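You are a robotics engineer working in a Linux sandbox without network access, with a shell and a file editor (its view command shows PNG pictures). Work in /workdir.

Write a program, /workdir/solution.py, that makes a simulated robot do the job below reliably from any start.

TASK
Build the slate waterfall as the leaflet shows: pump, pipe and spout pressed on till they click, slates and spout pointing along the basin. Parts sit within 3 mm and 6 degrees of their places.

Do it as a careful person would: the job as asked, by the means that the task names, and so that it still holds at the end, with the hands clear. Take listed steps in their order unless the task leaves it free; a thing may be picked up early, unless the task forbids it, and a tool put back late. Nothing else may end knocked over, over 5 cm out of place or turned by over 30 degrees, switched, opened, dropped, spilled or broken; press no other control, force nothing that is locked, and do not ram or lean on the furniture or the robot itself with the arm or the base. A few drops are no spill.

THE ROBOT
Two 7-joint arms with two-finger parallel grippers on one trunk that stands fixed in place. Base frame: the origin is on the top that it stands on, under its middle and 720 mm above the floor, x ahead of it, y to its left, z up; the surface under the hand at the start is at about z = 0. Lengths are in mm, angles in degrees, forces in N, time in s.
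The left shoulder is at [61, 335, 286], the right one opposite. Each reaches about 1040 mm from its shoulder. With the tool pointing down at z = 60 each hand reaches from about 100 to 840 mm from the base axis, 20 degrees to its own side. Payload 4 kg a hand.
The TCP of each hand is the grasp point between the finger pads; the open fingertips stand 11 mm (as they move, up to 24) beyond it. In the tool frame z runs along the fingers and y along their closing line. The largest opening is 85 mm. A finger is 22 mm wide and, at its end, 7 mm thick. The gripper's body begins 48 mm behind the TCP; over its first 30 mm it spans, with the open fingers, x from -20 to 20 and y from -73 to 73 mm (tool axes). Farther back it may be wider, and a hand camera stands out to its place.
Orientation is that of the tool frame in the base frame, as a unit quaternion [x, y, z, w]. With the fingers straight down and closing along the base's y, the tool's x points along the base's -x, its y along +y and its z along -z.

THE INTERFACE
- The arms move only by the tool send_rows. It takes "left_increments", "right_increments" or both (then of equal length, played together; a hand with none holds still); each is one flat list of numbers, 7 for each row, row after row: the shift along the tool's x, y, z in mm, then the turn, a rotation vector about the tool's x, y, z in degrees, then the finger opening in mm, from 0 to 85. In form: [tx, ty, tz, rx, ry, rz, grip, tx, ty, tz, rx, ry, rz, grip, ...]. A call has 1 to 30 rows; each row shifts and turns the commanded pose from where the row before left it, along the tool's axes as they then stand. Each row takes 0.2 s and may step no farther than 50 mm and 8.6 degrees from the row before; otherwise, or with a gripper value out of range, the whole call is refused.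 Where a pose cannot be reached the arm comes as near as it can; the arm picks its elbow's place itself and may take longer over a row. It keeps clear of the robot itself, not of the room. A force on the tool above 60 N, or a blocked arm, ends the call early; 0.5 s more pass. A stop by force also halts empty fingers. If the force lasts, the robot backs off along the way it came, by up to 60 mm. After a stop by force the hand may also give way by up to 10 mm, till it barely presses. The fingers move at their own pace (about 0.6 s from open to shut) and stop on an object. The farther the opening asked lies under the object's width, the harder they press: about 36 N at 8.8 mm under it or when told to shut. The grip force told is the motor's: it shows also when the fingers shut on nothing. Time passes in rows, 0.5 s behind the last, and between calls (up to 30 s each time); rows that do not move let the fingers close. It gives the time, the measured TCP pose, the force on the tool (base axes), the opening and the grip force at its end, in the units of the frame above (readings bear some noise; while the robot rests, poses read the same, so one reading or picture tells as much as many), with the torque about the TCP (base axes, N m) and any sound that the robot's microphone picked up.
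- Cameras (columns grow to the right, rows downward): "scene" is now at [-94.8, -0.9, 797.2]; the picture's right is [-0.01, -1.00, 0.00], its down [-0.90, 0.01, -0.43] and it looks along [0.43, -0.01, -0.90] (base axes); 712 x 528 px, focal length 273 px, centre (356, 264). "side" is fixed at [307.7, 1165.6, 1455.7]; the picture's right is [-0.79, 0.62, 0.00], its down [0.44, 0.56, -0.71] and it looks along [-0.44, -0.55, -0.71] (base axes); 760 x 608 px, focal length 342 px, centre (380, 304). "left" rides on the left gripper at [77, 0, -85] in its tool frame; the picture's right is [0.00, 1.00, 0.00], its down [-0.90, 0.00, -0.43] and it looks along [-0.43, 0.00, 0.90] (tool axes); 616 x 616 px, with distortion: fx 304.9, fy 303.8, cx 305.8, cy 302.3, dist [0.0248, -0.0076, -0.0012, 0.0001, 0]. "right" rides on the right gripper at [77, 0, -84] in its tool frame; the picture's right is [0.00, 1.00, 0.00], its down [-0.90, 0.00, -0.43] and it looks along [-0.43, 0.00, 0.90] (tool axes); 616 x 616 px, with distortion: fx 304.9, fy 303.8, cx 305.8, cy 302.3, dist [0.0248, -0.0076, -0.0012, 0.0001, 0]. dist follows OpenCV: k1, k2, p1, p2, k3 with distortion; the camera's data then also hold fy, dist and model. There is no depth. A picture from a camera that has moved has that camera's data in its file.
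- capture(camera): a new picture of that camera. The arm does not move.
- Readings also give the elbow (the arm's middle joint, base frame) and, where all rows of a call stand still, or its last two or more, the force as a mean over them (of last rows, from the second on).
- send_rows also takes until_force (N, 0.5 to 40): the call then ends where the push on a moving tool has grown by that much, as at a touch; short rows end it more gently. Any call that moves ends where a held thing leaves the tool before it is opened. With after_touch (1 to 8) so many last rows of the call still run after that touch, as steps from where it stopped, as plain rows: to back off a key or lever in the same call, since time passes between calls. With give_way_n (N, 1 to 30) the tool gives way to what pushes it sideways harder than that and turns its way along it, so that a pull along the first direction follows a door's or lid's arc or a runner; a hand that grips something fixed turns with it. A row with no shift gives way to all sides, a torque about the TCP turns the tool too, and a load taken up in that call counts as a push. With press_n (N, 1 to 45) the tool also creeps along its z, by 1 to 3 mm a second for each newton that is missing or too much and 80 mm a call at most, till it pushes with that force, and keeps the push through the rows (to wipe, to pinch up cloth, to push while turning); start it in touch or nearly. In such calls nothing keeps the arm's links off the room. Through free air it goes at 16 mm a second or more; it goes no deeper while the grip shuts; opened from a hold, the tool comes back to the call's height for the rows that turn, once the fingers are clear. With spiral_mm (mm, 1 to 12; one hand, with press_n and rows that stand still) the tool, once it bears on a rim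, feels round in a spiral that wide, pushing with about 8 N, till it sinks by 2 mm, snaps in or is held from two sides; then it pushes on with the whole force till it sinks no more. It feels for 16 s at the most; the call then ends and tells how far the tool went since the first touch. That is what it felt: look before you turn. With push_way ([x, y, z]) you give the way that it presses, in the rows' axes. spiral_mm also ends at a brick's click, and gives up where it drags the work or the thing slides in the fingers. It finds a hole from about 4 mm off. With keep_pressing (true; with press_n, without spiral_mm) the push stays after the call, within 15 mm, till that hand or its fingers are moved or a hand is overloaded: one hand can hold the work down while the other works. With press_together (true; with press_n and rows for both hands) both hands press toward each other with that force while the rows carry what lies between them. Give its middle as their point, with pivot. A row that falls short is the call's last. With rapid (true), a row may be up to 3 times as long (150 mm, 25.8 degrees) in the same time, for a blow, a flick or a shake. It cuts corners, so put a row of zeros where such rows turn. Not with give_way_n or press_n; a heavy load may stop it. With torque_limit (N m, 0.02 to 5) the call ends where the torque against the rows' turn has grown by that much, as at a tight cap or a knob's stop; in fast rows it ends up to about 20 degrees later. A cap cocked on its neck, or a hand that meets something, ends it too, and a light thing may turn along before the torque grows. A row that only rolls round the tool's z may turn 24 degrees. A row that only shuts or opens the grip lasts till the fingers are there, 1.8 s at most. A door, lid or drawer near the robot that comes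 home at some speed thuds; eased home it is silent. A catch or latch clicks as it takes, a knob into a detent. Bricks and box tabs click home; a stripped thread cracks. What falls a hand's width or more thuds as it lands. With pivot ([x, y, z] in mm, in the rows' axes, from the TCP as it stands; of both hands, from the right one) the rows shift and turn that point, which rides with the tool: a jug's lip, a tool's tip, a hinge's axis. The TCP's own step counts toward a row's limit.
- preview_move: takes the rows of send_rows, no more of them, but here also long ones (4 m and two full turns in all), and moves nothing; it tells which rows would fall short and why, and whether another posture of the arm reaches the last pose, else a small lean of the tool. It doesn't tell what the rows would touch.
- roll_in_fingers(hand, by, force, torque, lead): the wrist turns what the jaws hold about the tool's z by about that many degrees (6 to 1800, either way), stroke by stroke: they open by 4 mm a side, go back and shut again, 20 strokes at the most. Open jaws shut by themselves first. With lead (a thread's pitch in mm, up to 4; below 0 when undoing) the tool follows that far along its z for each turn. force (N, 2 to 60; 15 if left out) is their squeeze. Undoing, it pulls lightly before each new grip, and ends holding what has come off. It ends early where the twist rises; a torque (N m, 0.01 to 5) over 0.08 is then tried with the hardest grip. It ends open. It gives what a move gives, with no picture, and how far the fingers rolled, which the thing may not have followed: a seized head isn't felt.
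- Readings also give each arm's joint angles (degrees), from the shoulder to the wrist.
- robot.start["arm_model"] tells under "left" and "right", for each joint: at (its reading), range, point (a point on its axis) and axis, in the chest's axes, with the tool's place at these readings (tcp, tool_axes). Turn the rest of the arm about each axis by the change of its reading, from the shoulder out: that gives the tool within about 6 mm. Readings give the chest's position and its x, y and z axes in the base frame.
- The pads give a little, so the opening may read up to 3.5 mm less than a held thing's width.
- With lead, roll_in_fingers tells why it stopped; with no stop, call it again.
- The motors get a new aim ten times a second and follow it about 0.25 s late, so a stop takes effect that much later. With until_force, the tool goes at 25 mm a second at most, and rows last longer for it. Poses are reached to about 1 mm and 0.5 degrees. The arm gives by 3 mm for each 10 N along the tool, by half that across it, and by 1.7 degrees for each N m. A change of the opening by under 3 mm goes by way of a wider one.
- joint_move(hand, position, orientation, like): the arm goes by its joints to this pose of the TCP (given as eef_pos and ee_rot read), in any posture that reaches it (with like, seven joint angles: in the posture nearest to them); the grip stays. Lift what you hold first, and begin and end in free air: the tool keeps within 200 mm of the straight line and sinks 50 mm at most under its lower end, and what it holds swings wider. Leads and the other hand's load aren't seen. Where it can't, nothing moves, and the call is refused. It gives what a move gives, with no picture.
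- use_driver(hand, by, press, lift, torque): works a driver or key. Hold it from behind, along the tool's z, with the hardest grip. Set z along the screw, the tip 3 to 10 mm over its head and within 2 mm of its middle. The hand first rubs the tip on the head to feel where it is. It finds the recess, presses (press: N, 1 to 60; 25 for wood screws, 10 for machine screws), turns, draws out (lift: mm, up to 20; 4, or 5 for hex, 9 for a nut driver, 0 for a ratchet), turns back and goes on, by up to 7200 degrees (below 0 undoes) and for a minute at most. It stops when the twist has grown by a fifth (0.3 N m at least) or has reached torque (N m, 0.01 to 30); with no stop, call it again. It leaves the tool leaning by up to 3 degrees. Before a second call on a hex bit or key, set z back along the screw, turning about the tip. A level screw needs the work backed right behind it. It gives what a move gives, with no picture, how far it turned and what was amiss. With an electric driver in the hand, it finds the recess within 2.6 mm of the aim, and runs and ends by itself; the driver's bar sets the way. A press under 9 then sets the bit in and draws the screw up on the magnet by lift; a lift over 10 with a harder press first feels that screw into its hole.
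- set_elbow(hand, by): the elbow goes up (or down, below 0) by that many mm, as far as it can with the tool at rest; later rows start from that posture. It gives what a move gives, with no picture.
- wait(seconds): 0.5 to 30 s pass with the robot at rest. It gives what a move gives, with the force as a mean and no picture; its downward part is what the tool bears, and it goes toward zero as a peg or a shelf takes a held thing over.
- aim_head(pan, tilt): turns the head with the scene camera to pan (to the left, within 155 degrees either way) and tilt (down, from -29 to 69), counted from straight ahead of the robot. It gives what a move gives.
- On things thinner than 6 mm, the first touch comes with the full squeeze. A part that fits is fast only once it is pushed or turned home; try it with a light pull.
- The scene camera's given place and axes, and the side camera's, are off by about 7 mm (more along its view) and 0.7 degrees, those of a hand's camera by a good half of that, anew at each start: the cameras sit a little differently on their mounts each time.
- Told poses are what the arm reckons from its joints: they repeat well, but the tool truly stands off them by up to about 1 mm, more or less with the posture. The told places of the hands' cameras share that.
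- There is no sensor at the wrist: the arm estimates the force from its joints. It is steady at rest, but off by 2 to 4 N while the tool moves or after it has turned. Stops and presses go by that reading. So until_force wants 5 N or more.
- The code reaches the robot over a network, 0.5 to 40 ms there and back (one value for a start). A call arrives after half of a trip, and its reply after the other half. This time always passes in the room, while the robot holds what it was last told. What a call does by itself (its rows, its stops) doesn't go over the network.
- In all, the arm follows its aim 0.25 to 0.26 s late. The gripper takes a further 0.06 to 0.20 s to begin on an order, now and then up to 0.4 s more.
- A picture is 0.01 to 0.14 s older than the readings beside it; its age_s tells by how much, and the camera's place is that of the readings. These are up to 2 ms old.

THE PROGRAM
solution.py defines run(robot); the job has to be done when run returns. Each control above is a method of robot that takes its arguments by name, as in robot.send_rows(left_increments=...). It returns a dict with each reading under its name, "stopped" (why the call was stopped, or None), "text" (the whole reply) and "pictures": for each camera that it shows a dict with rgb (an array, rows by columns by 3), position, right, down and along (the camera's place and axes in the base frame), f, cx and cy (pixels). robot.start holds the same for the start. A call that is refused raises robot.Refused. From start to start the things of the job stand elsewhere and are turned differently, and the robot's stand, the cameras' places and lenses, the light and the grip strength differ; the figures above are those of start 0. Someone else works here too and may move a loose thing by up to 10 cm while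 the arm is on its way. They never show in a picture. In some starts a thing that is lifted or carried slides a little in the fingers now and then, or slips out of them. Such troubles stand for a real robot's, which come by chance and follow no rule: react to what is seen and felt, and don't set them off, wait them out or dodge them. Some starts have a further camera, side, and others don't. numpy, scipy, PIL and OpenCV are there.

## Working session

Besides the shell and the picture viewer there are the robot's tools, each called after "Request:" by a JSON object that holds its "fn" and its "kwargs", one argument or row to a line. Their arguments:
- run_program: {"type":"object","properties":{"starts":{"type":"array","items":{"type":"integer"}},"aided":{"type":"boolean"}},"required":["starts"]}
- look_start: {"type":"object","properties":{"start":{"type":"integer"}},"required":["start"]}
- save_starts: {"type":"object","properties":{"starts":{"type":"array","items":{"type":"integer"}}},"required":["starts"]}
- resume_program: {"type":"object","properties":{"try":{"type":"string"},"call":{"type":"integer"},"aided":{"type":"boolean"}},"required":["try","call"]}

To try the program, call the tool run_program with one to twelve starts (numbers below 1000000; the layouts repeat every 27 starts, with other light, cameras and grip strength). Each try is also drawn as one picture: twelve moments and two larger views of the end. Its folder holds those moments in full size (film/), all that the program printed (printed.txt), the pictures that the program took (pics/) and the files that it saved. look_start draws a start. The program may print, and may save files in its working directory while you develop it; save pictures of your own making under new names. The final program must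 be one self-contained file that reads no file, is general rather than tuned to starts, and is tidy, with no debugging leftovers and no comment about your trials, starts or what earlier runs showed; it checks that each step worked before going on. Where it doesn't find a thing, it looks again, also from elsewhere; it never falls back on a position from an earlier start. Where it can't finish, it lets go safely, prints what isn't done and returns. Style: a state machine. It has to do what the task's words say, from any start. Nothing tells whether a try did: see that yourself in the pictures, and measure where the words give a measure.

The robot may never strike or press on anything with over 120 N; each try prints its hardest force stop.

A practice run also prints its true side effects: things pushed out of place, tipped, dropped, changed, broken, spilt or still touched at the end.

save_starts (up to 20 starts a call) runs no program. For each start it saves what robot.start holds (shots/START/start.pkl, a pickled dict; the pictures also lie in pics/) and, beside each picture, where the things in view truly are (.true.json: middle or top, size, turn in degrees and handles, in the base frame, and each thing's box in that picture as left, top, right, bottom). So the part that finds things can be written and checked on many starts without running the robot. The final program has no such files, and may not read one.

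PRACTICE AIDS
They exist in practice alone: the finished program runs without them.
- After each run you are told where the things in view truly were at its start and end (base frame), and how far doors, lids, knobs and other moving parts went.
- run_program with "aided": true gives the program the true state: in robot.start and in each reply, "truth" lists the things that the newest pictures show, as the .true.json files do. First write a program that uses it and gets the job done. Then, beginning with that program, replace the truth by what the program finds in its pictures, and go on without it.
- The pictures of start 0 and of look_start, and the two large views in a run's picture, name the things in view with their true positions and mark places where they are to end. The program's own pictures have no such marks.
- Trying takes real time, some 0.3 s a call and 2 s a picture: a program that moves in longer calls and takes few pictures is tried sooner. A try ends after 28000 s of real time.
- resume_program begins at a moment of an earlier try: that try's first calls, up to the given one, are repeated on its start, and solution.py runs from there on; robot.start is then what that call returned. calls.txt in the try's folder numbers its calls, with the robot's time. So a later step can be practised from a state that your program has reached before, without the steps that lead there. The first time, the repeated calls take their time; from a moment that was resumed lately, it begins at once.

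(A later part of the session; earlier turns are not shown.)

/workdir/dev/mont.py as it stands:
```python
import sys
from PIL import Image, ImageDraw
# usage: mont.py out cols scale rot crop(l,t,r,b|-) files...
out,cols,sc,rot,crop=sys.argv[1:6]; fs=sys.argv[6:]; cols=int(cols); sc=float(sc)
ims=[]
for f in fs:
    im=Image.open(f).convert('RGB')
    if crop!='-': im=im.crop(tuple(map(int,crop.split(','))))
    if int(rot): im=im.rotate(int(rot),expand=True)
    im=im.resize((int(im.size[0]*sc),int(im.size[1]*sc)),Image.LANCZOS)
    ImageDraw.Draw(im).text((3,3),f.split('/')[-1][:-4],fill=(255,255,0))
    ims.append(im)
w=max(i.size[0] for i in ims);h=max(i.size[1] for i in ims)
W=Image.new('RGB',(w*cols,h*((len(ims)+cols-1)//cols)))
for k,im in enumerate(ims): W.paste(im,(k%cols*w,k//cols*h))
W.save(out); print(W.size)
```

View /tmp/a.png

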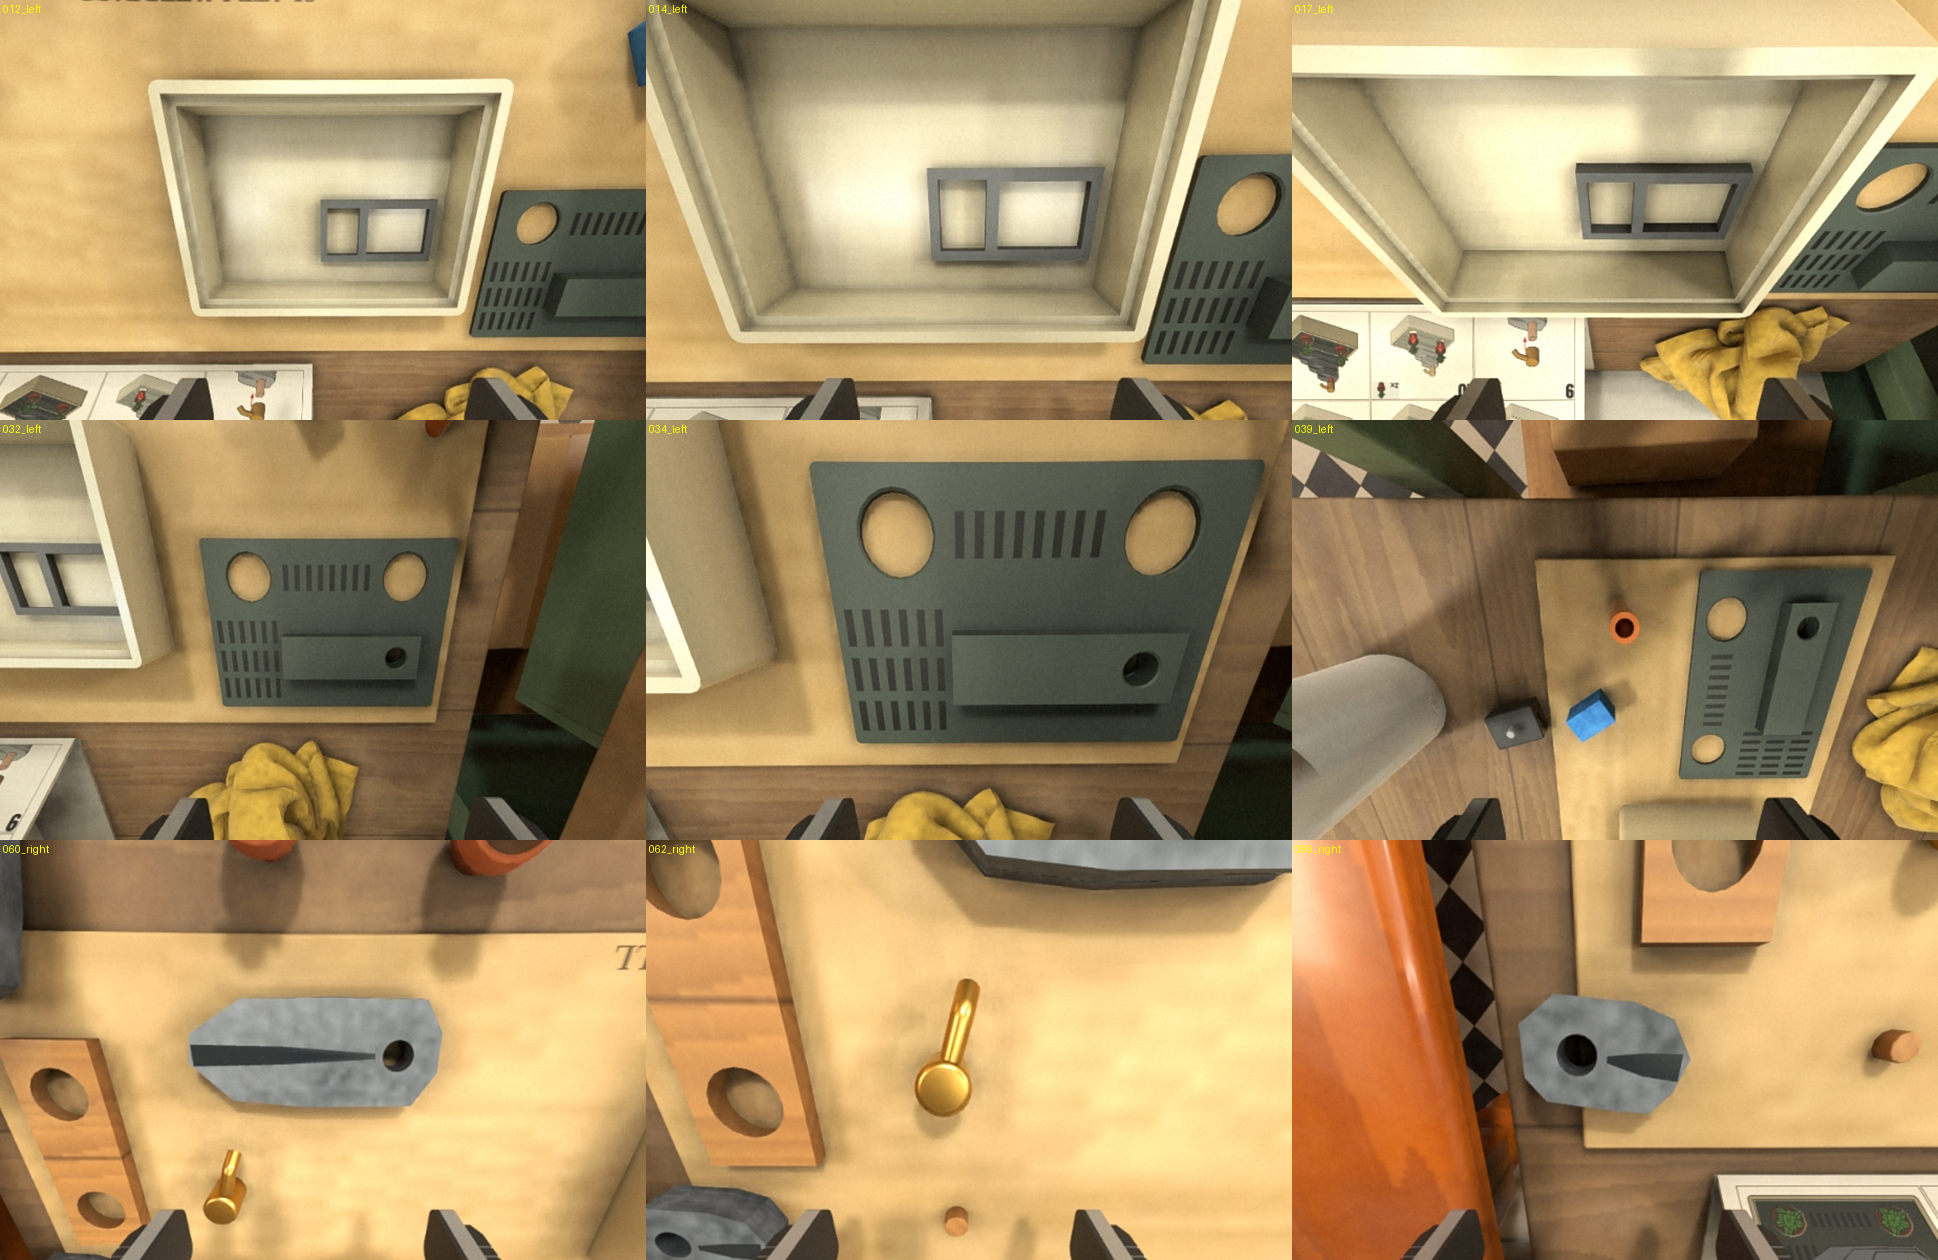

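```bash
mkdir -p /workdir/src && cd /workdir && cat > src/00_head.py <<'E'
"""Builds the slate waterfall of the leaflet with a two-armed robot.

Lengths are in mm, angles in degrees, poses are 4 x 4 matrices in the robot's base frame.
"""
import itertools
from dataclasses import dataclass, field

import cv2
import numpy as np
from scipy import ndimage
from scipy.spatial import ConvexHull
from scipy.spatial.transform import Rotation

HANDS = ("left", "right")
X_AXIS, Y_AXIS, Z_AXIS = np.eye(3)


E
cat > src/10_geom.py <<'E'
# ---------------------------------------------------------------- poses

def shift(x=0.0, y=0.0, z=0.0):
    pose = np.eye(4)
    pose[:3, 3] = x, y, z
    return pose


def turn(axis, degrees):
    pose = np.eye(4)
    pose[:3, :3] = cv2.Rodrigues(unit(axis) * np.radians(degrees))[0]
    return pose


def twist(step):
    """The pose made of a shift and a rotation vector (degrees), six numbers in all."""
    pose = shift(*step[:3])
    pose[:3, :3] = cv2.Rodrigues(np.radians(np.asarray(step[3:6], float)))[0]
    return pose


def turn_vector(pose):
    return np.degrees(Rotation.from_matrix(pose[:3, :3]).as_rotvec())


def inverse(pose):
    return np.linalg.inv(pose)


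def carry(pose, points):
    return np.asarray(points, float) @ pose[:3, :3].T + pose[:3, 3]


def unit(vector):
    vector = np.asarray(vector, float)
    return vector / np.maximum(np.linalg.norm(vector, axis=-1, keepdims=True), 1e-12)


def length(vector):
    return np.linalg.norm(vector, axis=-1)


def angle_between(a, b):
    return float(np.degrees(np.arccos(np.clip(unit(a) @ unit(b), -1, 1))))


def heading(vector):
    return float(np.degrees(np.arctan2(vector[1], vector[0])))


def wrap(degrees, period=360.0):
    return (degrees + period / 2) % period - period / 2


def gap(a, b):
    """Distance and angle between two poses."""
    return float(length(a[:3, 3] - b[:3, 3])), float(length(turn_vector(inverse(a) @ b)))


def between(a, b, share):
    pose = a @ twist(np.r_[0, 0, 0, turn_vector(inverse(a) @ b) * share])
    pose[:3, 3] = a[:3, 3] + share * (b[:3, 3] - a[:3, 3])
    return pose


def swing(a, b):
    """The shortest turn that takes direction a to direction b."""
    axis = np.cross(a, b)
    return turn(axis, angle_between(a, b)) if length(axis) > 1e-9 else np.eye(4)


def about(point, rotation):
    return shift(*point) @ rotation @ shift(*-np.asarray(point, float))


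TOOL_DOWN = np.diag([-1.0, 1.0, -1.0, 1.0])


E
cat > src/40_kin.py <<'E'
# ---------------------------------------------------------------- kinematics and clearance

class Chain:
    """The kinematics of one arm; every method works on many postures at once."""

    def __init__(self, model, chest):
        self.at = np.array(model["at"], float)
        self.low, self.high = np.array(model["range"], float).T + [[3.0], [-3.0]]
        self.points = carry(chest, model["point"])
        self.axes = unit(np.array(model["axis"]) @ chest[:3, :3].T)
        self.cross = np.array([np.cross(np.eye(3), axis) for axis in self.axes])
        self.tool = shift(*carry(chest, model["tcp"]))
        axes = chest[:3, :3] @ np.array(model["tool_axes"]).T
        self.tool[:3, :3] = Rotation.from_matrix(axes).as_matrix()
        self.shoulder = self.points[1]

    def forward(self, joints):
        """Tool poses, joint points and joint axes."""
        angles = np.radians(np.atleast_2d(joints) - self.at)
        count = len(angles)
        rotation, offset = np.tile(np.eye(3), (count, 1, 1)), np.zeros((count, 3))
        points, axes = np.empty((count, 7, 3)), np.empty((count, 7, 3))
        for i, cross in enumerate(self.cross):
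            points[:, i] = rotation @ self.points[i] + offset
            axes[:, i] = rotation @ self.axes[i]
            angle = angles[:, i, None, None]
            rotation = rotation @ (np.eye(3) + np.sin(angle) * cross + (1 - np.cos(angle)) * (cross @ cross))
            offset = points[:, i] - rotation @ self.points[i]
        tools = np.tile(np.eye(4), (count, 1, 1))
        tools[:, :3, :3], tools[:, :3, 3] = rotation, offset
        return tools @ self.tool, points, axes

    def solve(self, targets, seeds, elbow_turn=None, rounds=30):
        """Joint angles for the target poses, and which of them were reached."""
        targets, joints = np.asarray(targets), np.array(seeds, float)
        lever = 300.0
        for round_ in range(rounds + 1):
            tools, points, axes = self.forward(joints)
            miss = Rotation.from_matrix(targets[:, :3, :3] @ tools[:, :3, :3].transpose(0, 2, 1)).as_rotvec()
            error = np.c_[(targets[:, :3, 3] - tools[:, :3, 3]) / lever, miss]
            size = length(error)
            if round_ == rounds or (elbow_turn is None and size.max() < 1e-4):
                return joints, size < 2e-3
            columns = np.concatenate([np.cross(axes, tools[:, None, :3, 3] - points) / lever, axes], axis=2)
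            pull = np.zeros_like(joints)
            if elbow_turn is not None:
                pull[:, 2] = np.radians(np.clip(elbow_turn - joints[:, 2], -15, 15)) * (round_ < rounds - 5)
            error = error * np.minimum(1, 0.6 / np.maximum(size, 1e-9))[:, None]
            error -= np.einsum("njk,nj->nk", columns, pull)
            damping = (1e-4 + 0.03 * np.minimum(size, 1))[:, None, None] * np.eye(6)
            step = columns @ np.linalg.solve(columns.transpose(0, 2, 1) @ columns + damping, error[..., None])
            joints = np.clip(joints + np.degrees(step[..., 0] + pull), self.low, self.high)

    def postures(self, targets, elbow_turn=0.0, bend=60.0):
        """Elbow-up postures for the target poses, and which of them were reached."""
        targets = np.asarray(targets)
        seeds = np.tile([0.0, 25.0, elbow_turn, 100.0, 0.0, bend, 0.0], (len(targets), 1))
        wrist = targets[:, :3, 3] - targets[:, :3, 2] * length(self.points[5] - self.tool[:3, 3]) - self.shoulder
        seeds[:, 0] = np.degrees(np.arctan2(wrist[:, 1], wrist[:, 0])) * np.sign(self.axes[0, 2])
        tools, _, axes = self.forward(seeds)
        rest = Rotation.from_matrix(targets[:, :3, :3] @ tools[:, :3, :3].transpose(0, 2, 1)).as_quat()
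        seeds[:, 6] = wrap(2 * np.degrees(np.arctan2(np.sum(rest[:, :3] * axes[:, 6], axis=1), rest[:, 3])))
        return self.solve(targets, np.clip(seeds, self.low, self.high), elbow_turn)


class Boxes:
    """Obstacles, each a pose with its lowest and highest corner."""

    def __init__(self, boxes):
        self.into = np.array([inverse(pose @ shift(*(np.add(low, high) / 2))) for pose, low, high in boxes])
        self.half = np.array([np.subtract(high, low) / 2 for _, low, high in boxes])

    def clearance(self, centres, radii):
        """For each set of balls (sets x balls x 3), the least distance to any box."""
        flat = centres.reshape(-1, 3).astype(np.float32)
        nearest = np.full(len(flat), np.inf, np.float32)
        for into, half in zip(self.into.astype(np.float32), self.half.astype(np.float32)):
            x, y, z = np.abs(into[:3, :3] @ flat.T + into[:3, 3:]) - half[:, None]
            outside = np.sqrt(np.maximum(x, 0) ** 2 + np.maximum(y, 0) ** 2 + np.maximum(z, 0) ** 2)
            np.minimum(nearest, outside + np.minimum(np.maximum(np.maximum(x, y), z), 0), out=nearest)
        return (nearest.reshape(centres.shape[:-1]) - radii).min(axis=-1)


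def fingertip(opening):
    """How far the fingertips stand beyond the grasp point."""
    return float(np.sqrt(57.15 ** 2 - (opening / 2 - 5.3) ** 2) - 32.4)


def grid(xs, ys, zs, radius):
    return [(x, y, z, radius) for x in xs for y in ys for z in zs]


def hand_balls(opening):
    """Balls (x, y, z, radius) that fill the gripper and its camera, in the tool frame."""
    tip, inner = fingertip(opening), opening / 2
    finger = (grid((-10, -5, 0, 5, 10), (inner + 1, inner + 6), (tip - 1,), 1)
              + grid((-7.5, 0, 7.5), (inner + 3.7,), tip - np.arange(5, 40, 6.5), 3.7)
              + grid((-5, 5), (inner + 9,), (tip - 28, tip - 38), 7)
              + grid((-6, 6), (inner + 14,), (tip - 48,), 11)
              + grid((-8, 8), (inner + 8, inner + 20), (tip - 62,), 12)
              + grid((-7, 7), (inner / 2 + 38,), (-62, -80), 14)
              + grid((0,), (38,), (-100,), 22))
    finger = np.array(finger)
    body = np.array(grid((-12, 12), (-20, 0, 20), (-72,), 20) + grid((0,), (0,), (-105, -130), 42)
                    + grid((50,), (0,), (-105,), 20) + grid((72, 90), (-10, 10), (-98,), 17)
                    + grid((58,), (-28, 0, 28), (-160,), 26))
    return np.vstack([finger, finger * [1, -1, 1, 1], body])


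def placed_balls(poses, balls):
    poses = np.asarray(poses)
    return balls[:, :3] @ poses[:, :3, :3].transpose(0, 2, 1) + poses[:, None, :3, 3]


def arm_balls(points):
    """Centres and radii of balls that fill the links between the given joint points."""
    centres, radii = [], []
    for a, b, shares, radius in ((1, 3, np.linspace(0.15, 0.85, 6), 52), (3, 3, [0], 66),
                                 (3, 5, np.linspace(0.17, 0.85, 5), 48), (5, 5, [0], 50),
                                 (5, 6, np.linspace(0.25, 1, 4), 44)):
        centres += [points[:, a] + share * (points[:, b] - points[:, a]) for share in shares]
        radii += [radius] * len(shares)
    return np.stack(centres, axis=1), np.array(radii, float)


E
cat > dev/explore2.py <<'E'
import time
I=np.eye(4)
def truth_boxes(truth):
    B=[(I,(400,-345,572),(760,560,700)),(I,(715,-2000,-700),(900,2000,2000)),(I,(30,455,-700),(760,2000,165)),
       (I,(-600,-2000,-100),(760,-430,42)),(I,(-600,-2000,-100),(760,-680,260)),(I,(-100,-450,-100),(760,500,0)),
       (I,(-110,-45,0),(50,45,900)),(I,(5,275,0),(115,385,300)),(I,(5,-385,0),(115,-275,300))]
    for t in truth:
        if 'size' not in t or 'shirt' in t['name']: continue
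        T=shift(*t['centre'])@turn(Z_AXIS,t['yaw']); h=np.array(t['size'])/2
        if 'leaflet' in t['name']:
            B.append((T@shift(0,-h[1],-h[2])@turn(X_AXIS,-36),(-210,0,0),(210,60,330))); continue
        if 'board' in t['name']: B.append((T,-h,[h[0],h[1],-6])); continue
        B.append((T,-h,h))
    return B
class E:
    def __init__(s,robot):
        s.r=robot; s.last=dict(robot.start)
        chest=shift(*s.last['chest position'])
        s.ch={h:Chain(s.last['arm_model'][h],chest) for h in HANDS}
        B=truth_boxes(s.last['truth']); s.all=Boxes(B); s.room=Boxes(B[:7]+B[9:])
    def clear(s,h,q):
        T,P,_=s.ch[h].forward(q); hb=hand_balls(85)
        return np.minimum(s.all.clearance(placed_balls(T,hb),hb[:,3]),s.room.clearance(*arm_balls(P)))
    def jm(s,h,q):
        T=s.ch[h].forward(q)[0][0]; t=time.time()
        r=s.r.joint_move(hand=h,position=T[:3,3].tolist(),orientation=Rotation.from_matrix(T[:3,:3]).as_quat().tolist(),like=q.tolist())
        s.last.update(r)
        print(h,'jm',T[:3,3].round(),'q',q.round(),'dq',(r[h+'_joint angles']-q).round(1),'dp',(r[h+'_eef_pos']-T[:3,3]).round(1),r['stopped'],r['time'],round(time.time()-t,1))
    def go(s,h,T):
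        q0=np.array(s.last[h+'_joint angles'])
        for bend in (60,-40):
          for e in (0,30,-30):
            q,ok=s.ch[h].postures([T],e,bend)
            if ok[0] and s.clear(h,q)[0]>8: break
          else: continue
          break
        else: print('no posture',T[:3,3].round()); return False
        q=q[0]
        free=lambda a,b: s.clear(h,np.linspace(a,b,40)).min()>7
        path=None
        if free(q0,q): path=[q]
        else:
            rng=np.random.default_rng(0)
            for k in range(300):
                m=np.clip((q0+q)/2+rng.normal(0,5+k/10,7),s.ch[h].low,s.ch[h].high)
                if free(q0,m) and free(m,q): path=[m,q]; break
        if path is None: print('no path'); return False
        try:
            for p in path: s.jm(h,p)
        except s.r.Refused as e: print('refused',e); return False
        return True
    def view(s,h,target,yaw,tilt,dist):
        T=shift(*target)@turn(Z_AXIS,yaw)@TOOL_DOWN@turn(Y_AXIS,-tilt)@shift(*(-dist*np.array([-0.17,0,0.985])-[77,0,-85]))
        if s.go(h,T): s.r.capture(camera=h); print('  view',target,yaw,tilt,dist)
def run(robot):
    x=E(robot); L,R=HANDS
    x.go(R,shift(300,-330,230)@turn(Z_AXIS,-90)@TOOL_DOWN)
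    B=[355,125,40]
    for yaw,tilt,d in ((90,-10,230),(180,0,230),(270,0,230),(180,25,200),(270,40,200)): x.view(L,B,yaw,tilt,d)
    G=[402,345,20]
    for yaw,tilt,d in ((270,0,230),(180,0,200),(90,0,200),(90,45,200)): x.view(L,G,yaw,tilt,d)
    for yaw,tilt,d in ((120,55,200),(160,50,180)): x.view(L,[272,415,75],yaw,tilt,d)
    P=[177,314,25]
    for yaw,tilt,d in ((120,50,130),(150,30,130),(185,35,130),(220,40,130),(250,35,150),(120,70,130)): x.view(L,P,yaw,tilt,d)
    for yaw,tilt,d in ((120,50,130),(180,30,130)): x.view(L,[248,327,27],yaw,tilt,d)
    x.go(L,shift(330,80,150)@turn(Z_AXIS,270)@TOOL_DOWN)
    for w in (85,45,10):
        robot.send_rows(left_increments=[0,0,0,0,0,0,w]); x.view(R,[330,80,190],90,80,210)
    x.go(L,shift(330,80,150)@turn(Z_AXIS,180)@TOOL_DOWN); x.view(R,[360,80,210],90,80,260)
    x.go(L,shift(300,330,230)@turn(Z_AXIS,180)@TOOL_DOWN)
    for yaw,tilt,d in ((-90,0,200),(-180,0,170),(-90,50,170),(-180,55,170)): x.view(R,[263,-205,20],yaw,tilt,d)
    for yaw,tilt,d in ((-106,65,130),(-106,35,130),(-196,60,130)): x.view(R,[343,-260,24],yaw,tilt,d)
    for yaw,tilt,d in ((-180,65,170),(-120,65,150),(-150,10,170)): x.view(R,[170,-127,40],yaw,tilt,d)
    for yaw,tilt,d in ((-180,25,170),(-140,35,170),(-220,35,170),(-180,55,170)): x.view(R,[188,-369,20],yaw,tilt,d)
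    for yaw,tilt,d in ((-180,0,150),(-90,50,150),(-180,50,150),(-270,20,150)): x.view(R,[437,-388,20],yaw,tilt,d)
E
cat src/00_head.py src/10_geom.py src/40_kin.py dev/explore2.py > solution.py
cat > dev/fake.py <<'E'
import pickle,json,numpy as np,sys
sys.path.insert(0,'/workdir')
import solution as S
class F:
    class Refused(Exception): pass
    def __init__(s,n):
        s.start=pickle.load(open(f'/workdir/shots/{n}/start.pkl','rb')); s.start['truth']=json.load(open(f'/workdir/shots/{n}/pics/000_scene.true.json'))['things']
    def joint_move(s,hand,position,orientation,like): return {hand+'_joint angles':like,hand+'_eef_pos':position,'stopped':None,'time':0}
    def capture(s,camera): pass
    def send_rows(s,**k): pass
S.run(F(1))
E
time python3 dev/fake.py | grep -v ' jm ' | tr '\n' ';'
```

```text
  view [355, 125, 40] 90 -10 230;  view [355, 125, 40] 180 0 230;  view [355, 125, 40] 270 0 230;no posture [363. 125. 160.];  view [355, 125, 40] 270 40 200;  view [402, 345, 20] 270 0 230;  view [402, 345, 20] 180 0 200;  view [402, 345, 20] 90 0 200;  view [402, 345, 20] 90 45 200;  view [272, 415, 75] 120 55 200;no posture [310. 401. 170.];  view [177, 314, 25] 120 50 130;no posture [154. 327.  90.];  view [177, 314, 25] 185 35 130;no posture [166. 305.  93.];no posture [175. 308. 106.];no posture [188. 295.  91.];no posture [247. 329.  97.];  view [248, 327, 27] 180 30 130;  view [330, 80, 190] 90 80 210;  view [330, 80, 190] 90 80 210;  view [330, 80, 190] 90 80 210;  view [360, 80, 210] 90 80 260;  view [263, -205, 20] -90 0 200;no posture [ 215. -205.  102.];  view [263, -205, 20] -90 50 170;no posture [ 303. -205.  107.];  view [343, -260, 24] -106 65 130;  view [343, -260, 24] -106 35 130;  view [343, -260, 24] -196 60 130;  view [170, -127, 40] -180 65 170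;no posture [188. -97. 113.];  view [170, -127, 40] -150 10 170;  view [188, -369, 20] -180 25 170;  view [188, -369, 20] -140 35 170;  view [188, -369, 20] -220 35 170;  view [188, -369, 20] -180 55 170;  view [437, -388, 20] -180 0 150;  view [437, -388, 20] -90 50 150;no posture [ 452. -388.  100.];  view [437, -388, 20] -270 20 150;
real	0m2.882s
user	0m2.867s
sys	0m0.080s
```

Request:
{"fn": "run_program", "kwargs": {
  "starts": [1],
  "aided": true
}}

```text
start 1: the program ran to its end; ended at 130 s after 72 calls; force stops 0; side effects: none; picture: runs/005_start1/film.png
truly, at the start (base frame, mm): filter block middle [248.0, 327.0, 27.0], turned -56.0 degrees; basin grate middle [402.0, 345.0, 22.0], turned -90.0 degrees; long slate middle [263.0, -205.0, 20.0], turned -90.0 degrees; medium slate middle [188.0, -369.0, 18.0], turned 165.0 degrees; short slate middle [437.0, -388.0, 21.0], turned 83.0 degrees; potted button fern middle [170.0, -127.0, 46.0], turned 176.0 degrees; potted button fern middle [165.0, -225.0, 46.0], turned 51.0 degrees; water pump middle [177.0, 314.0, 20.0], turned -164.0 degrees; riser pipe middle [272.0, 415.0, 75.0], turned -90.0 degrees; brass spout middle [343.0, -260.0, 24.0], turned 164.0 degrees; waterfall basin middle [347.0, 110.0, 38.0], turned -90.0 degrees; wooden shirt tray middle [565.0, -25.0, 609.0], turned -90.0 degrees; folded yellow t-shirt middle [566.0, -25.0, 616.0], turned -91.0 degrees; folded yellow t-shirt middle [568.0, -28.0, 637.0], turned -89.0 degrees; slate waterfall leaflet middle [602.0, -115.0, 133.0], turned -90.0 degrees; slate waterfall board middle [347.0, 25.0, 16.0], turned -90.0 degrees
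truly, at the end (base frame, mm): filter block middle [248.0, 327.0, 27.0], turned -56.0 degrees; basin grate middle [402.0, 345.0, 22.0], turned -90.0 degrees; long slate middle [263.0, -205.0, 20.0], turned -90.0 degrees; medium slate middle [188.0, -369.0, 18.0], turned 165.0 degrees; short slate middle [437.0, -388.0, 21.0], turned 83.0 degrees; potted button fern middle [170.0, -127.0, 46.0], turned 176.0 degrees; potted button fern middle [165.0, -225.0, 46.0], turned 51.0 degrees; water pump middle [177.0, 314.0, 20.0], turned -164.0 degrees; riser pipe middle [272.0, 415.0, 75.0], turned -90.0 degrees; brass spout middle [343.0, -260.0, 24.0], turned 164.0 degrees; slate waterfall leaflet middle [610.0, -121.0, 133.0], turned -88.0 degrees; waterfall basin middle [347.0, 110.0, 38.0], turned -90.0 degrees; kitchen scale middle [270.0, 670.0, 169.0], turned -90.0 degrees; yellow t-shirt middle [610.0, 279.0, 32.0], its own corners (two of the hem, then the upper outer ends) [[531.0, 275.0, 1.0], [603.0, 283.0, 1.0], [659.0, 181.0, 1.0], [555.0, 356.0, 1.0]], the middle of its top edge [694.0, 257.0, 5.0], 20% lying open; dial middle [560.0, 600.0, 208.0], turned to 0.0 degrees (shut 0.0, open 355.0); kitchen timer middle [560.0, 600.0, 177.0], turned -90.0 degrees
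truly, parts that move: dial turns from 0 (shut) to 355 (open) degrees: 0 at the start, 0 to 0 on the way, 0 at the end; saucers drawer slides from 0 (shut) to 270 (open) mm: 0 at the start, 0 to 0 on the way, 0 at the end
70
no posture [ 303. -205.  107.]
right jm [ 347. -245.   92.] q [44. 59.  0. 93. 27. 90. 14.] dq [-0.3  0.2 -0.2 -0.1 -0.   0.1 -0.3] dp [-0.3 -0.8 -0.5] None 91.7 1.5
  view [343, -260, 24] -106 65 130
right jm [ 337. -279.   91.] q [ 34.  37.   0. 116.  26.  58.  20.] dq [-0.8 -0.  -1.4  0.1  0.8  0.2 -1.1] dp [-0.1  0.1 -0.1] None 94.0 2.3
  view [343, -260, 24] -106 35 130
right jm [ 154. -145.  140.] q [ 70.  64.  33.  96. -19. 107.  30.] dq [-0.7 -0.5 -1.4  0.1  0.3 -0.6 -1.1] dp [-0.5  0.  -0.4] None 97.7 4.8
right jm [ 352. -263.   93.] q [ 16.  62.  30.  85. -27. 103.  10.] dq [-1.1 -0.5 -2.1 -0.   0.9 -0.7 -1.6] dp [-0.1  0.1  0.2] None 100.8 5.0
  view [343, -260, 24] -196 60 130
right jm [ 224. -127.  118.] q [ 43.  58.  30.  99. -33. 100.   8.] dq [-1.8 -0.7 -2.9 -0.   0.9 -1.2 -1.9] dp [-0.5  0.2  0.4] None 102.8 2.5
  view [170, -127, 40] -180 65 170
no posture [188. -97. 113.]
right jm [ 141. -144.  130.] q [ 59.  11.  -0. 137.  -7.  42. -23.] dq [ 0.1 -0.  -0.1 -0.   0.   0.  -0.3] dp [-0.5  0.   0.1] None 106.5 3.6
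  view [170, -127, 40] -150 10 170
right jm [ 179. -369.  115.] q [ -9.  18.   0. 139.   5.  48.   5.] dq [ 1.5 -0.   2.   0.1 -0.5 -0.1  1.1] dp [-0.4 -0.2 -0.1] None 110.3 3.9
  view [188, -369, 20] -180 25 170
right jm [ 194. -364.  115.] q [ 16.  25.   0. 136.  17.  53.   9.] dq [-0.2  0.2 -0.5 -0.1  0.2  0.1 -0.2] dp [ 0.1 -0.3 -0. ] None 112.1 2.5
  view [188, -369, 20] -140 35 170
right jm [ 194. -374.  115.] q [-31.  27.  -0. 130.  -6.  57.  -4.] dq [ 0.9  0.   1.3  0.1 -0.6 -0.   1.1] dp [ 0.2 -0.  -0.4] None 114.9 3.4
  view [188, -369, 20] -220 35 170
right jm [ 228. -369.  107.] q [-26.  52. -30. 111.  18.  81. -19.] dq [-0.  -0.  -0.2 -0.   0.2  0.   0. ] dp [0.2 0.1 0.2] None 117.2 2.9
  view [188, -369, 20] -180 55 170
right jm [ 386. -388.   83.] q [-10.  25.  -0. 126.  -0.  29.  10.] dq [-0.9  0.2 -0.9 -0.2  0.4  0.4 -0.3] dp [ 0.3 -0.2 -0. ] None 120.6 3.9
  view [437, -388, 20] -180 0 150
right jm [ 437. -373.  100.] q [ 27.  45.   0. 111.  50.  64.  24.] dq [-0.2  0.1 -0.1 -0.3 -0.2  0.2  0.3] dp [ 0.6 -0.4 -0.1] None 123.8 3.8
  view [437, -388, 20] -90 50 150
no posture [ 452. -388.  100.]
right jm [ 341. -337.   73.] q [ 11.  35.   2. 117.  12.  51. -17.] dq [ 0.2  0.   0.3 -0.  -0.2 -0.1  0.1] dp [-0.1  0.1  0.3] None 126.9 3.6
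right jm [ 437. -361.   97.] q [-20.  32.  -0. 113. -27.  46. -49.] dq [ 1.1 -0.   1.7  0.1 -1.2  0.4  1.2] dp [ 0.3  0.2 -0.2] None 129.5 4.2
  view [437, -388, 20] -270 20 150
```

```bash
cd /workdir; grep -n -v -e 'None' runs/005_start1/printed.txt | grep -v -e view -e 'no posture'; grep -B1 -A2 '330, 80, 190\|360, 80' runs/005_start1/printed.txt | cut -c1-170; P=runs/005_start1/pics; ls $P/*.png | xargs -n1 basename | tr '\n' ' '; python3 dev/mont.py /tmp/a.png 6 0.52 0 0,0,616,480 $(ls $P/*.png | tail -n +5)
```

```text
right jm [330. -33. 252.] q [ -2.  37.  -0. 140. -88.  80.  -3.] dq [ 0.  -0.1  0.  -0.2  0.2 -0.1 -0.3] dp [ 0.1  0.2 -0.1] None 68.4 6.1
  view [330, 80, 190] 90 80 210
right jm [330. -33. 252.] q [ -2.  37.  -0. 140. -88.  80.  -3.] dq [ 0.  -0.1  0.  -0.2  0.2 -0.1 -0.3] dp [ 0.2 -0.1  0.2] None 70.3 0.9
  view [330, 80, 190] 90 80 210
right jm [330. -33. 252.] q [ -2.  37.  -0. 140. -88.  80.  -3.] dq [ 0.  -0.2  0.  -0.2  0.2 -0.1 -0.3] dp [ 0.2 -0.1  0.2] None 72.2 0.8
  view [330, 80, 190] 90 80 210
left jm [330.  80. 150.] q [ 43.  20.  -0. 115.   0.  45. -43.] dq [-0.9  0.2 -1.2 -0.2  0.7  0.3 -0.8] dp [-0.  -0.2 -0. ] None 77.5 6.4
right jm [360. -83. 272.] q [-11.  34.  -0. 133. -77.  83. -12.] dq [-0.1 -0.1 -0.1 -0.   0.2 -0.2 -0.2] dp [-0.1 -0.7 -0. ] None 78.7 2.0
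  view [360, 80, 210] 90 80 260
left jm [300. 330. 230.] q [ -0.  -4.   0. 126.   0.  58.   0.] dq [ 1.  -0.1  0.9  0.1  0.1 -0.1 -0.2] dp [-0.3 -0.1 -0.2] None 81.6 3.1
right jm [ 263. -248.  132.] q [ 22.   6.  -0. 140.  -0.  33.  68.] dq [-3.1  0.1 -3.6 -0.   0.8  0.  -1.2] dp [-0.4  0.2 -0.2] None 86.4 6.4
000_left.png 000_right.png 000_scene.png 000_side.png 006_left.png 009_left.png 012_left.png 015_left.png 017_left.png 020_left.png 023_left.png 025_left.png 028_left.png 030_left.png 034_left.png 036_left.png 042_right.png 045_right.png 048_right.png 052_right.png 056_right.png 058_right.png 061_right.png 063_right.png 067_right.png 069_right.png 072_right.png 074_right.png 076_right.png 079_right.png 081_right.png 084_right.png 086_right.png 090_right.png (1920, 1245)
```

View /tmp/a.png

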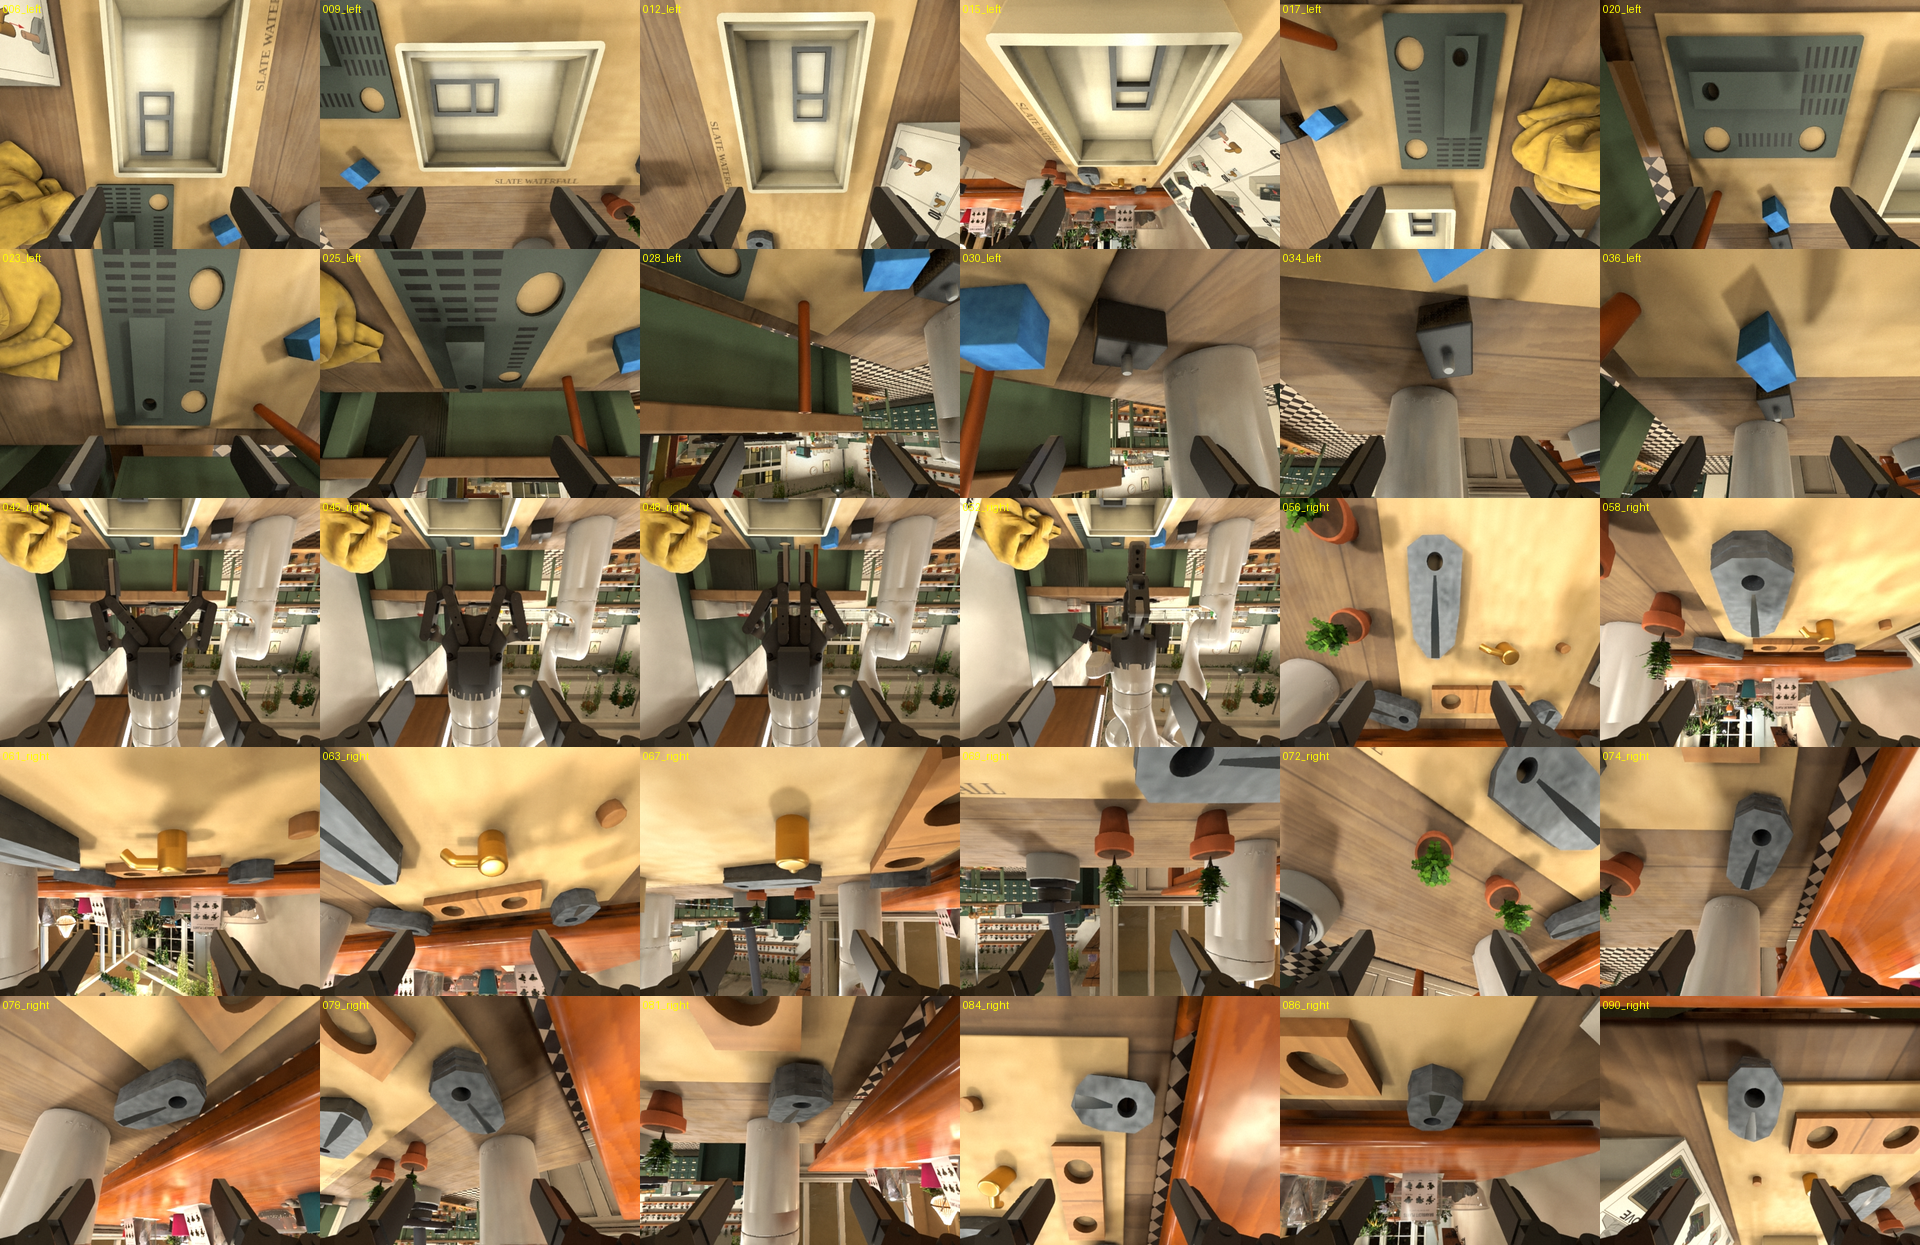

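```bash
cd /workdir && cat > src/30_camera.py <<'E'
# ---------------------------------------------------------------- pictures

class Mount:
    """How a camera truly sits relative to its told place."""

    def __init__(self):
        self.error = np.eye(4)


class View:
    """One picture with its camera."""

    def __init__(self, picture, mount):
        self.rgb = np.asarray(picture["rgb"], np.uint8)
        self.height, self.width = self.rgb.shape[:2]
        self.mount = mount
        self.told = shift(*picture["position"])
        axes = np.array([picture["right"], picture["down"], picture["along"]], float).T
        self.told[:3, :3] = Rotation.from_matrix(axes).as_matrix()
        self.focal = np.array([picture["f"], picture.get("fy", picture["f"])], float)
        self.centre = np.array([picture["cx"], picture["cy"]], float)
        self.distortion = np.array(picture.get("dist", np.zeros(5)), float)
        self.blocked = np.zeros(self.rgb.shape[:2], np.uint8)

    @property
    def pose(self):
        return self.told @ self.mount.error

    @property
    def eye(self):
        return self.pose[:3, 3]

    def pixels(self, local):
        flat = np.clip(local[..., :2] / np.maximum(local[..., 2:], 1.0), -20, 20)
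        x, y = np.moveaxis(np.clip(flat, -1.5, 1.5), -1, 0)
        k1, k2, p1, p2, k3 = self.distortion
        r2 = np.minimum(x * x + y * y, 2.5)
        radial = 1 + r2 * (k1 + r2 * (k2 + r2 * k3))
        skew = np.stack([2 * p1 * x * y + p2 * (r2 + 2 * x * x), p1 * (r2 + 2 * y * y) + 2 * p2 * x * y], axis=-1)
        return (flat * radial[..., None] + skew) * self.focal + self.centre

    def project(self, points):
        return self.pixels(carry(inverse(self.pose), points))

    def rays(self, pixels):
        flat = (np.asarray(pixels, float).reshape(-1, 1, 2) - self.centre) / self.focal
        flat = cv2.undistortPoints(flat, np.eye(3), self.distortion)[:, 0]
        return unit(np.c_[flat, np.ones(len(flat))] @ self.pose[:3, :3].T)

    def on_level(self, pixels, z):
        rays = self.rays(pixels)
        return self.eye + rays * ((z - self.eye[2]) / np.minimum(rays[:, 2:], -1e-3))

    def shows(self, pixels, border=3):
        column, row = np.moveaxis(np.round(pixels).astype(int), -1, 0)
        inside = (column >= border) & (column < self.width - border) & (row >= border) & (row < self.height - border)
        return inside & (self.blocked[row.clip(0, self.height - 1), column.clip(0, self.width - 1)] == 0)


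def sample(image, pixels):
    pixels = pixels.astype(np.float32)
    return cv2.remap(image, pixels[..., 0], pixels[..., 1], cv2.INTER_LINEAR, borderMode=cv2.BORDER_REPLICATE)


E
cat > dev/common.py <<'E'
import sys,glob,json,pickle,types,os,time
import numpy as np, cv2
def load_src(upto='99'):
    m=types.ModuleType('sol'); sys.modules['sol']=m
    for f in sorted(glob.glob('/workdir/src/*.py')):
        if os.path.basename(f)[:2]<=upto: exec(compile(open(f).read(),f,'exec'),m.__dict__)
    return m
def picture(path):
    p=json.load(open(path[:-4]+'.json')); p['rgb']=cv2.imread(path)[...,::-1].copy(); return p
def save(path,rgb): cv2.imwrite(path,np.ascontiguousarray(rgb[...,::-1]))
def tile(ims,cols):
    h=max(i.shape[0] for i in ims); w=max(i.shape[1] for i in ims)
    W=np.zeros((h*((len(ims)+cols-1)//cols),w*cols,3),np.uint8)
    for k,i in enumerate(ims): W[k//cols*h:k//cols*h+i.shape[0],k%cols*w:k%cols*w+i.shape[1]]=i
    return W
def ortho(S,v,T,x0,x1,y0,y1,s=4,gamma=1.0,step=10):
    xs,ys=np.meshgrid(np.arange(x0,x1,1/s),np.arange(y1,y0,-1/s))
    px=v.project(S.carry(T,np.stack([xs,ys,0*xs],-1))).astype(np.float32)
    im=cv2.remap(v.rgb,px[...,0],px[...,1],cv2.INTER_CUBIC)
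    im=(255*(im/255)**gamma).astype(np.uint8)
    for x in range(int(np.ceil(x0/step))*step,int(x1),step):
        for y in range(int(np.ceil(y0/step))*step,int(y1),step):
            cv2.circle(im,(int((x-x0)*s),int((y1-y)*s)),1,(255,0,0) if x and y else (0,255,255),-1)
        cv2.putText(im,str(x),(int((x-x0)*s)-8,10),0,0.33,(255,0,255),1)
    for y in range(int(np.ceil(y0/step))*step,int(y1),step): cv2.putText(im,str(y),(0,int((y1-y)*s)+3),0,0.33,(255,0,255),1)
    return im
E
cat > dev/ba.py <<'E'
from common import *
from scipy.optimize import least_squares
S=load_src('30')
sift=cv2.SIFT_create(contrastThreshold=0.02)
out={}
for hand in S.HANDS:
    m=S.Mount()
    fs=sorted(glob.glob(f'/workdir/runs/00[345]_start1/pics/*_{hand}.png'))
    V=[]
    for f in fs:
        v=S.View(picture(f),m)
        if all(S.gap(v.told,u.told)[0]>15 for u in V): V.append(v)
    mask=np.zeros((616,616),np.uint8); mask[:345]=255; mask[:500,210:420]=255
    K=[]
    for v in V:
        k,d=sift.detectAndCompute(cv2.cvtColor(v.rgb,cv2.COLOR_RGB2GRAY),mask); px=np.array([a.pt for a in k])-0.25
        K.append((v.rays(px)@v.told[:3,:3],d))
    rows=[]
    for i in range(len(V)):
        for j in range(i):
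            for a,b in cv2.BFMatcher().knnMatch(K[i][1],K[j][1],k=2):
                if a.distance<0.7*b.distance: rows.append((i,j,*K[i][0][a.queryIdx],*K[j][0][a.trainIdx]))
    rows=np.array(rows); I,J=rows[:,0].astype(int),rows[:,1].astype(int); T=np.array([v.told for v in V])
    def res(x):
        P=T@S.twist(x); a=np.einsum('nij,nj->ni',P[I,:3,:3],rows[:,2:5]); b=np.einsum('nij,nj->ni',P[J,:3,:3],rows[:,5:8])
        t=S.unit(P[I,:3,3]-P[J,:3,3]); n=np.cross(t,a); n2=np.cross(t,b)
        return 305*np.sum(n*b,1)/np.sqrt(np.sum(n*n,1)+np.sum(n2*n2,1))
    x=np.zeros(6)
    for sc in (3,1,0.5):
        r=least_squares(res,x,loss='cauchy',f_scale=sc); x=r.x
    e=np.abs(res(x)); print(hand,len(V),len(rows),x.round(2),(e<1.5).sum(),np.median(e[e<3]), np.sqrt(np.diag(np.linalg.inv(r.jac.T@r.jac))).round(2))
    out[hand]=x
pickle.dump(out,open('/workdir/dev/mount1.pkl','wb'))
E
cd dev && python3 ba.py && cat > o1.py <<'E'
from common import *
S=load_src('30'); from sol import *
M={h:Mount() for h in HANDS}
for h,x in pickle.load(open('mount1.pkl','rb')).items(): M[h].error=twist(x)
def V(r,n): 
    f=glob.glob(f'/workdir/runs/00{r}_start1/pics/{n:03d}_*.png')[0]; return View(picture(f),M['left' if 'left' in f else 'right'])
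Z=lambda x,y,z,yaw: shift(x,y,z)@turn(Z_AXIS,yaw)
a=[ortho(S,V(5,9),Z(347,110,66,-90),-112,112,-80,80,4),ortho(S,V(4,34),Z(402,345,15,-90),-112,112,-80,80,4,0.7)]
b=[ortho(S,V(4,14),Z(347,110,22,-90),-100,20,-10,60,7),ortho(S,V(4,34),Z(402,345,33,-90),-90,50,-10,60,6.5,0.6)]
save('/tmp/a.png',tile(a+b,2)[:1140])
E
python3 o1.py
```

```text
left 23 5981 [-5.97 -0.42 13.67 -0.53  0.03  0.08] 2263 0.38438743503756573 [0.13 0.3  0.31 0.04 0.03 0.04]
right 36 11679 [ 3.64  0.26  4.79 -0.65  0.38 -0.04] 4598 0.2168936033919978 [0.1  0.18 0.14 0.02 0.02 0.01]
```

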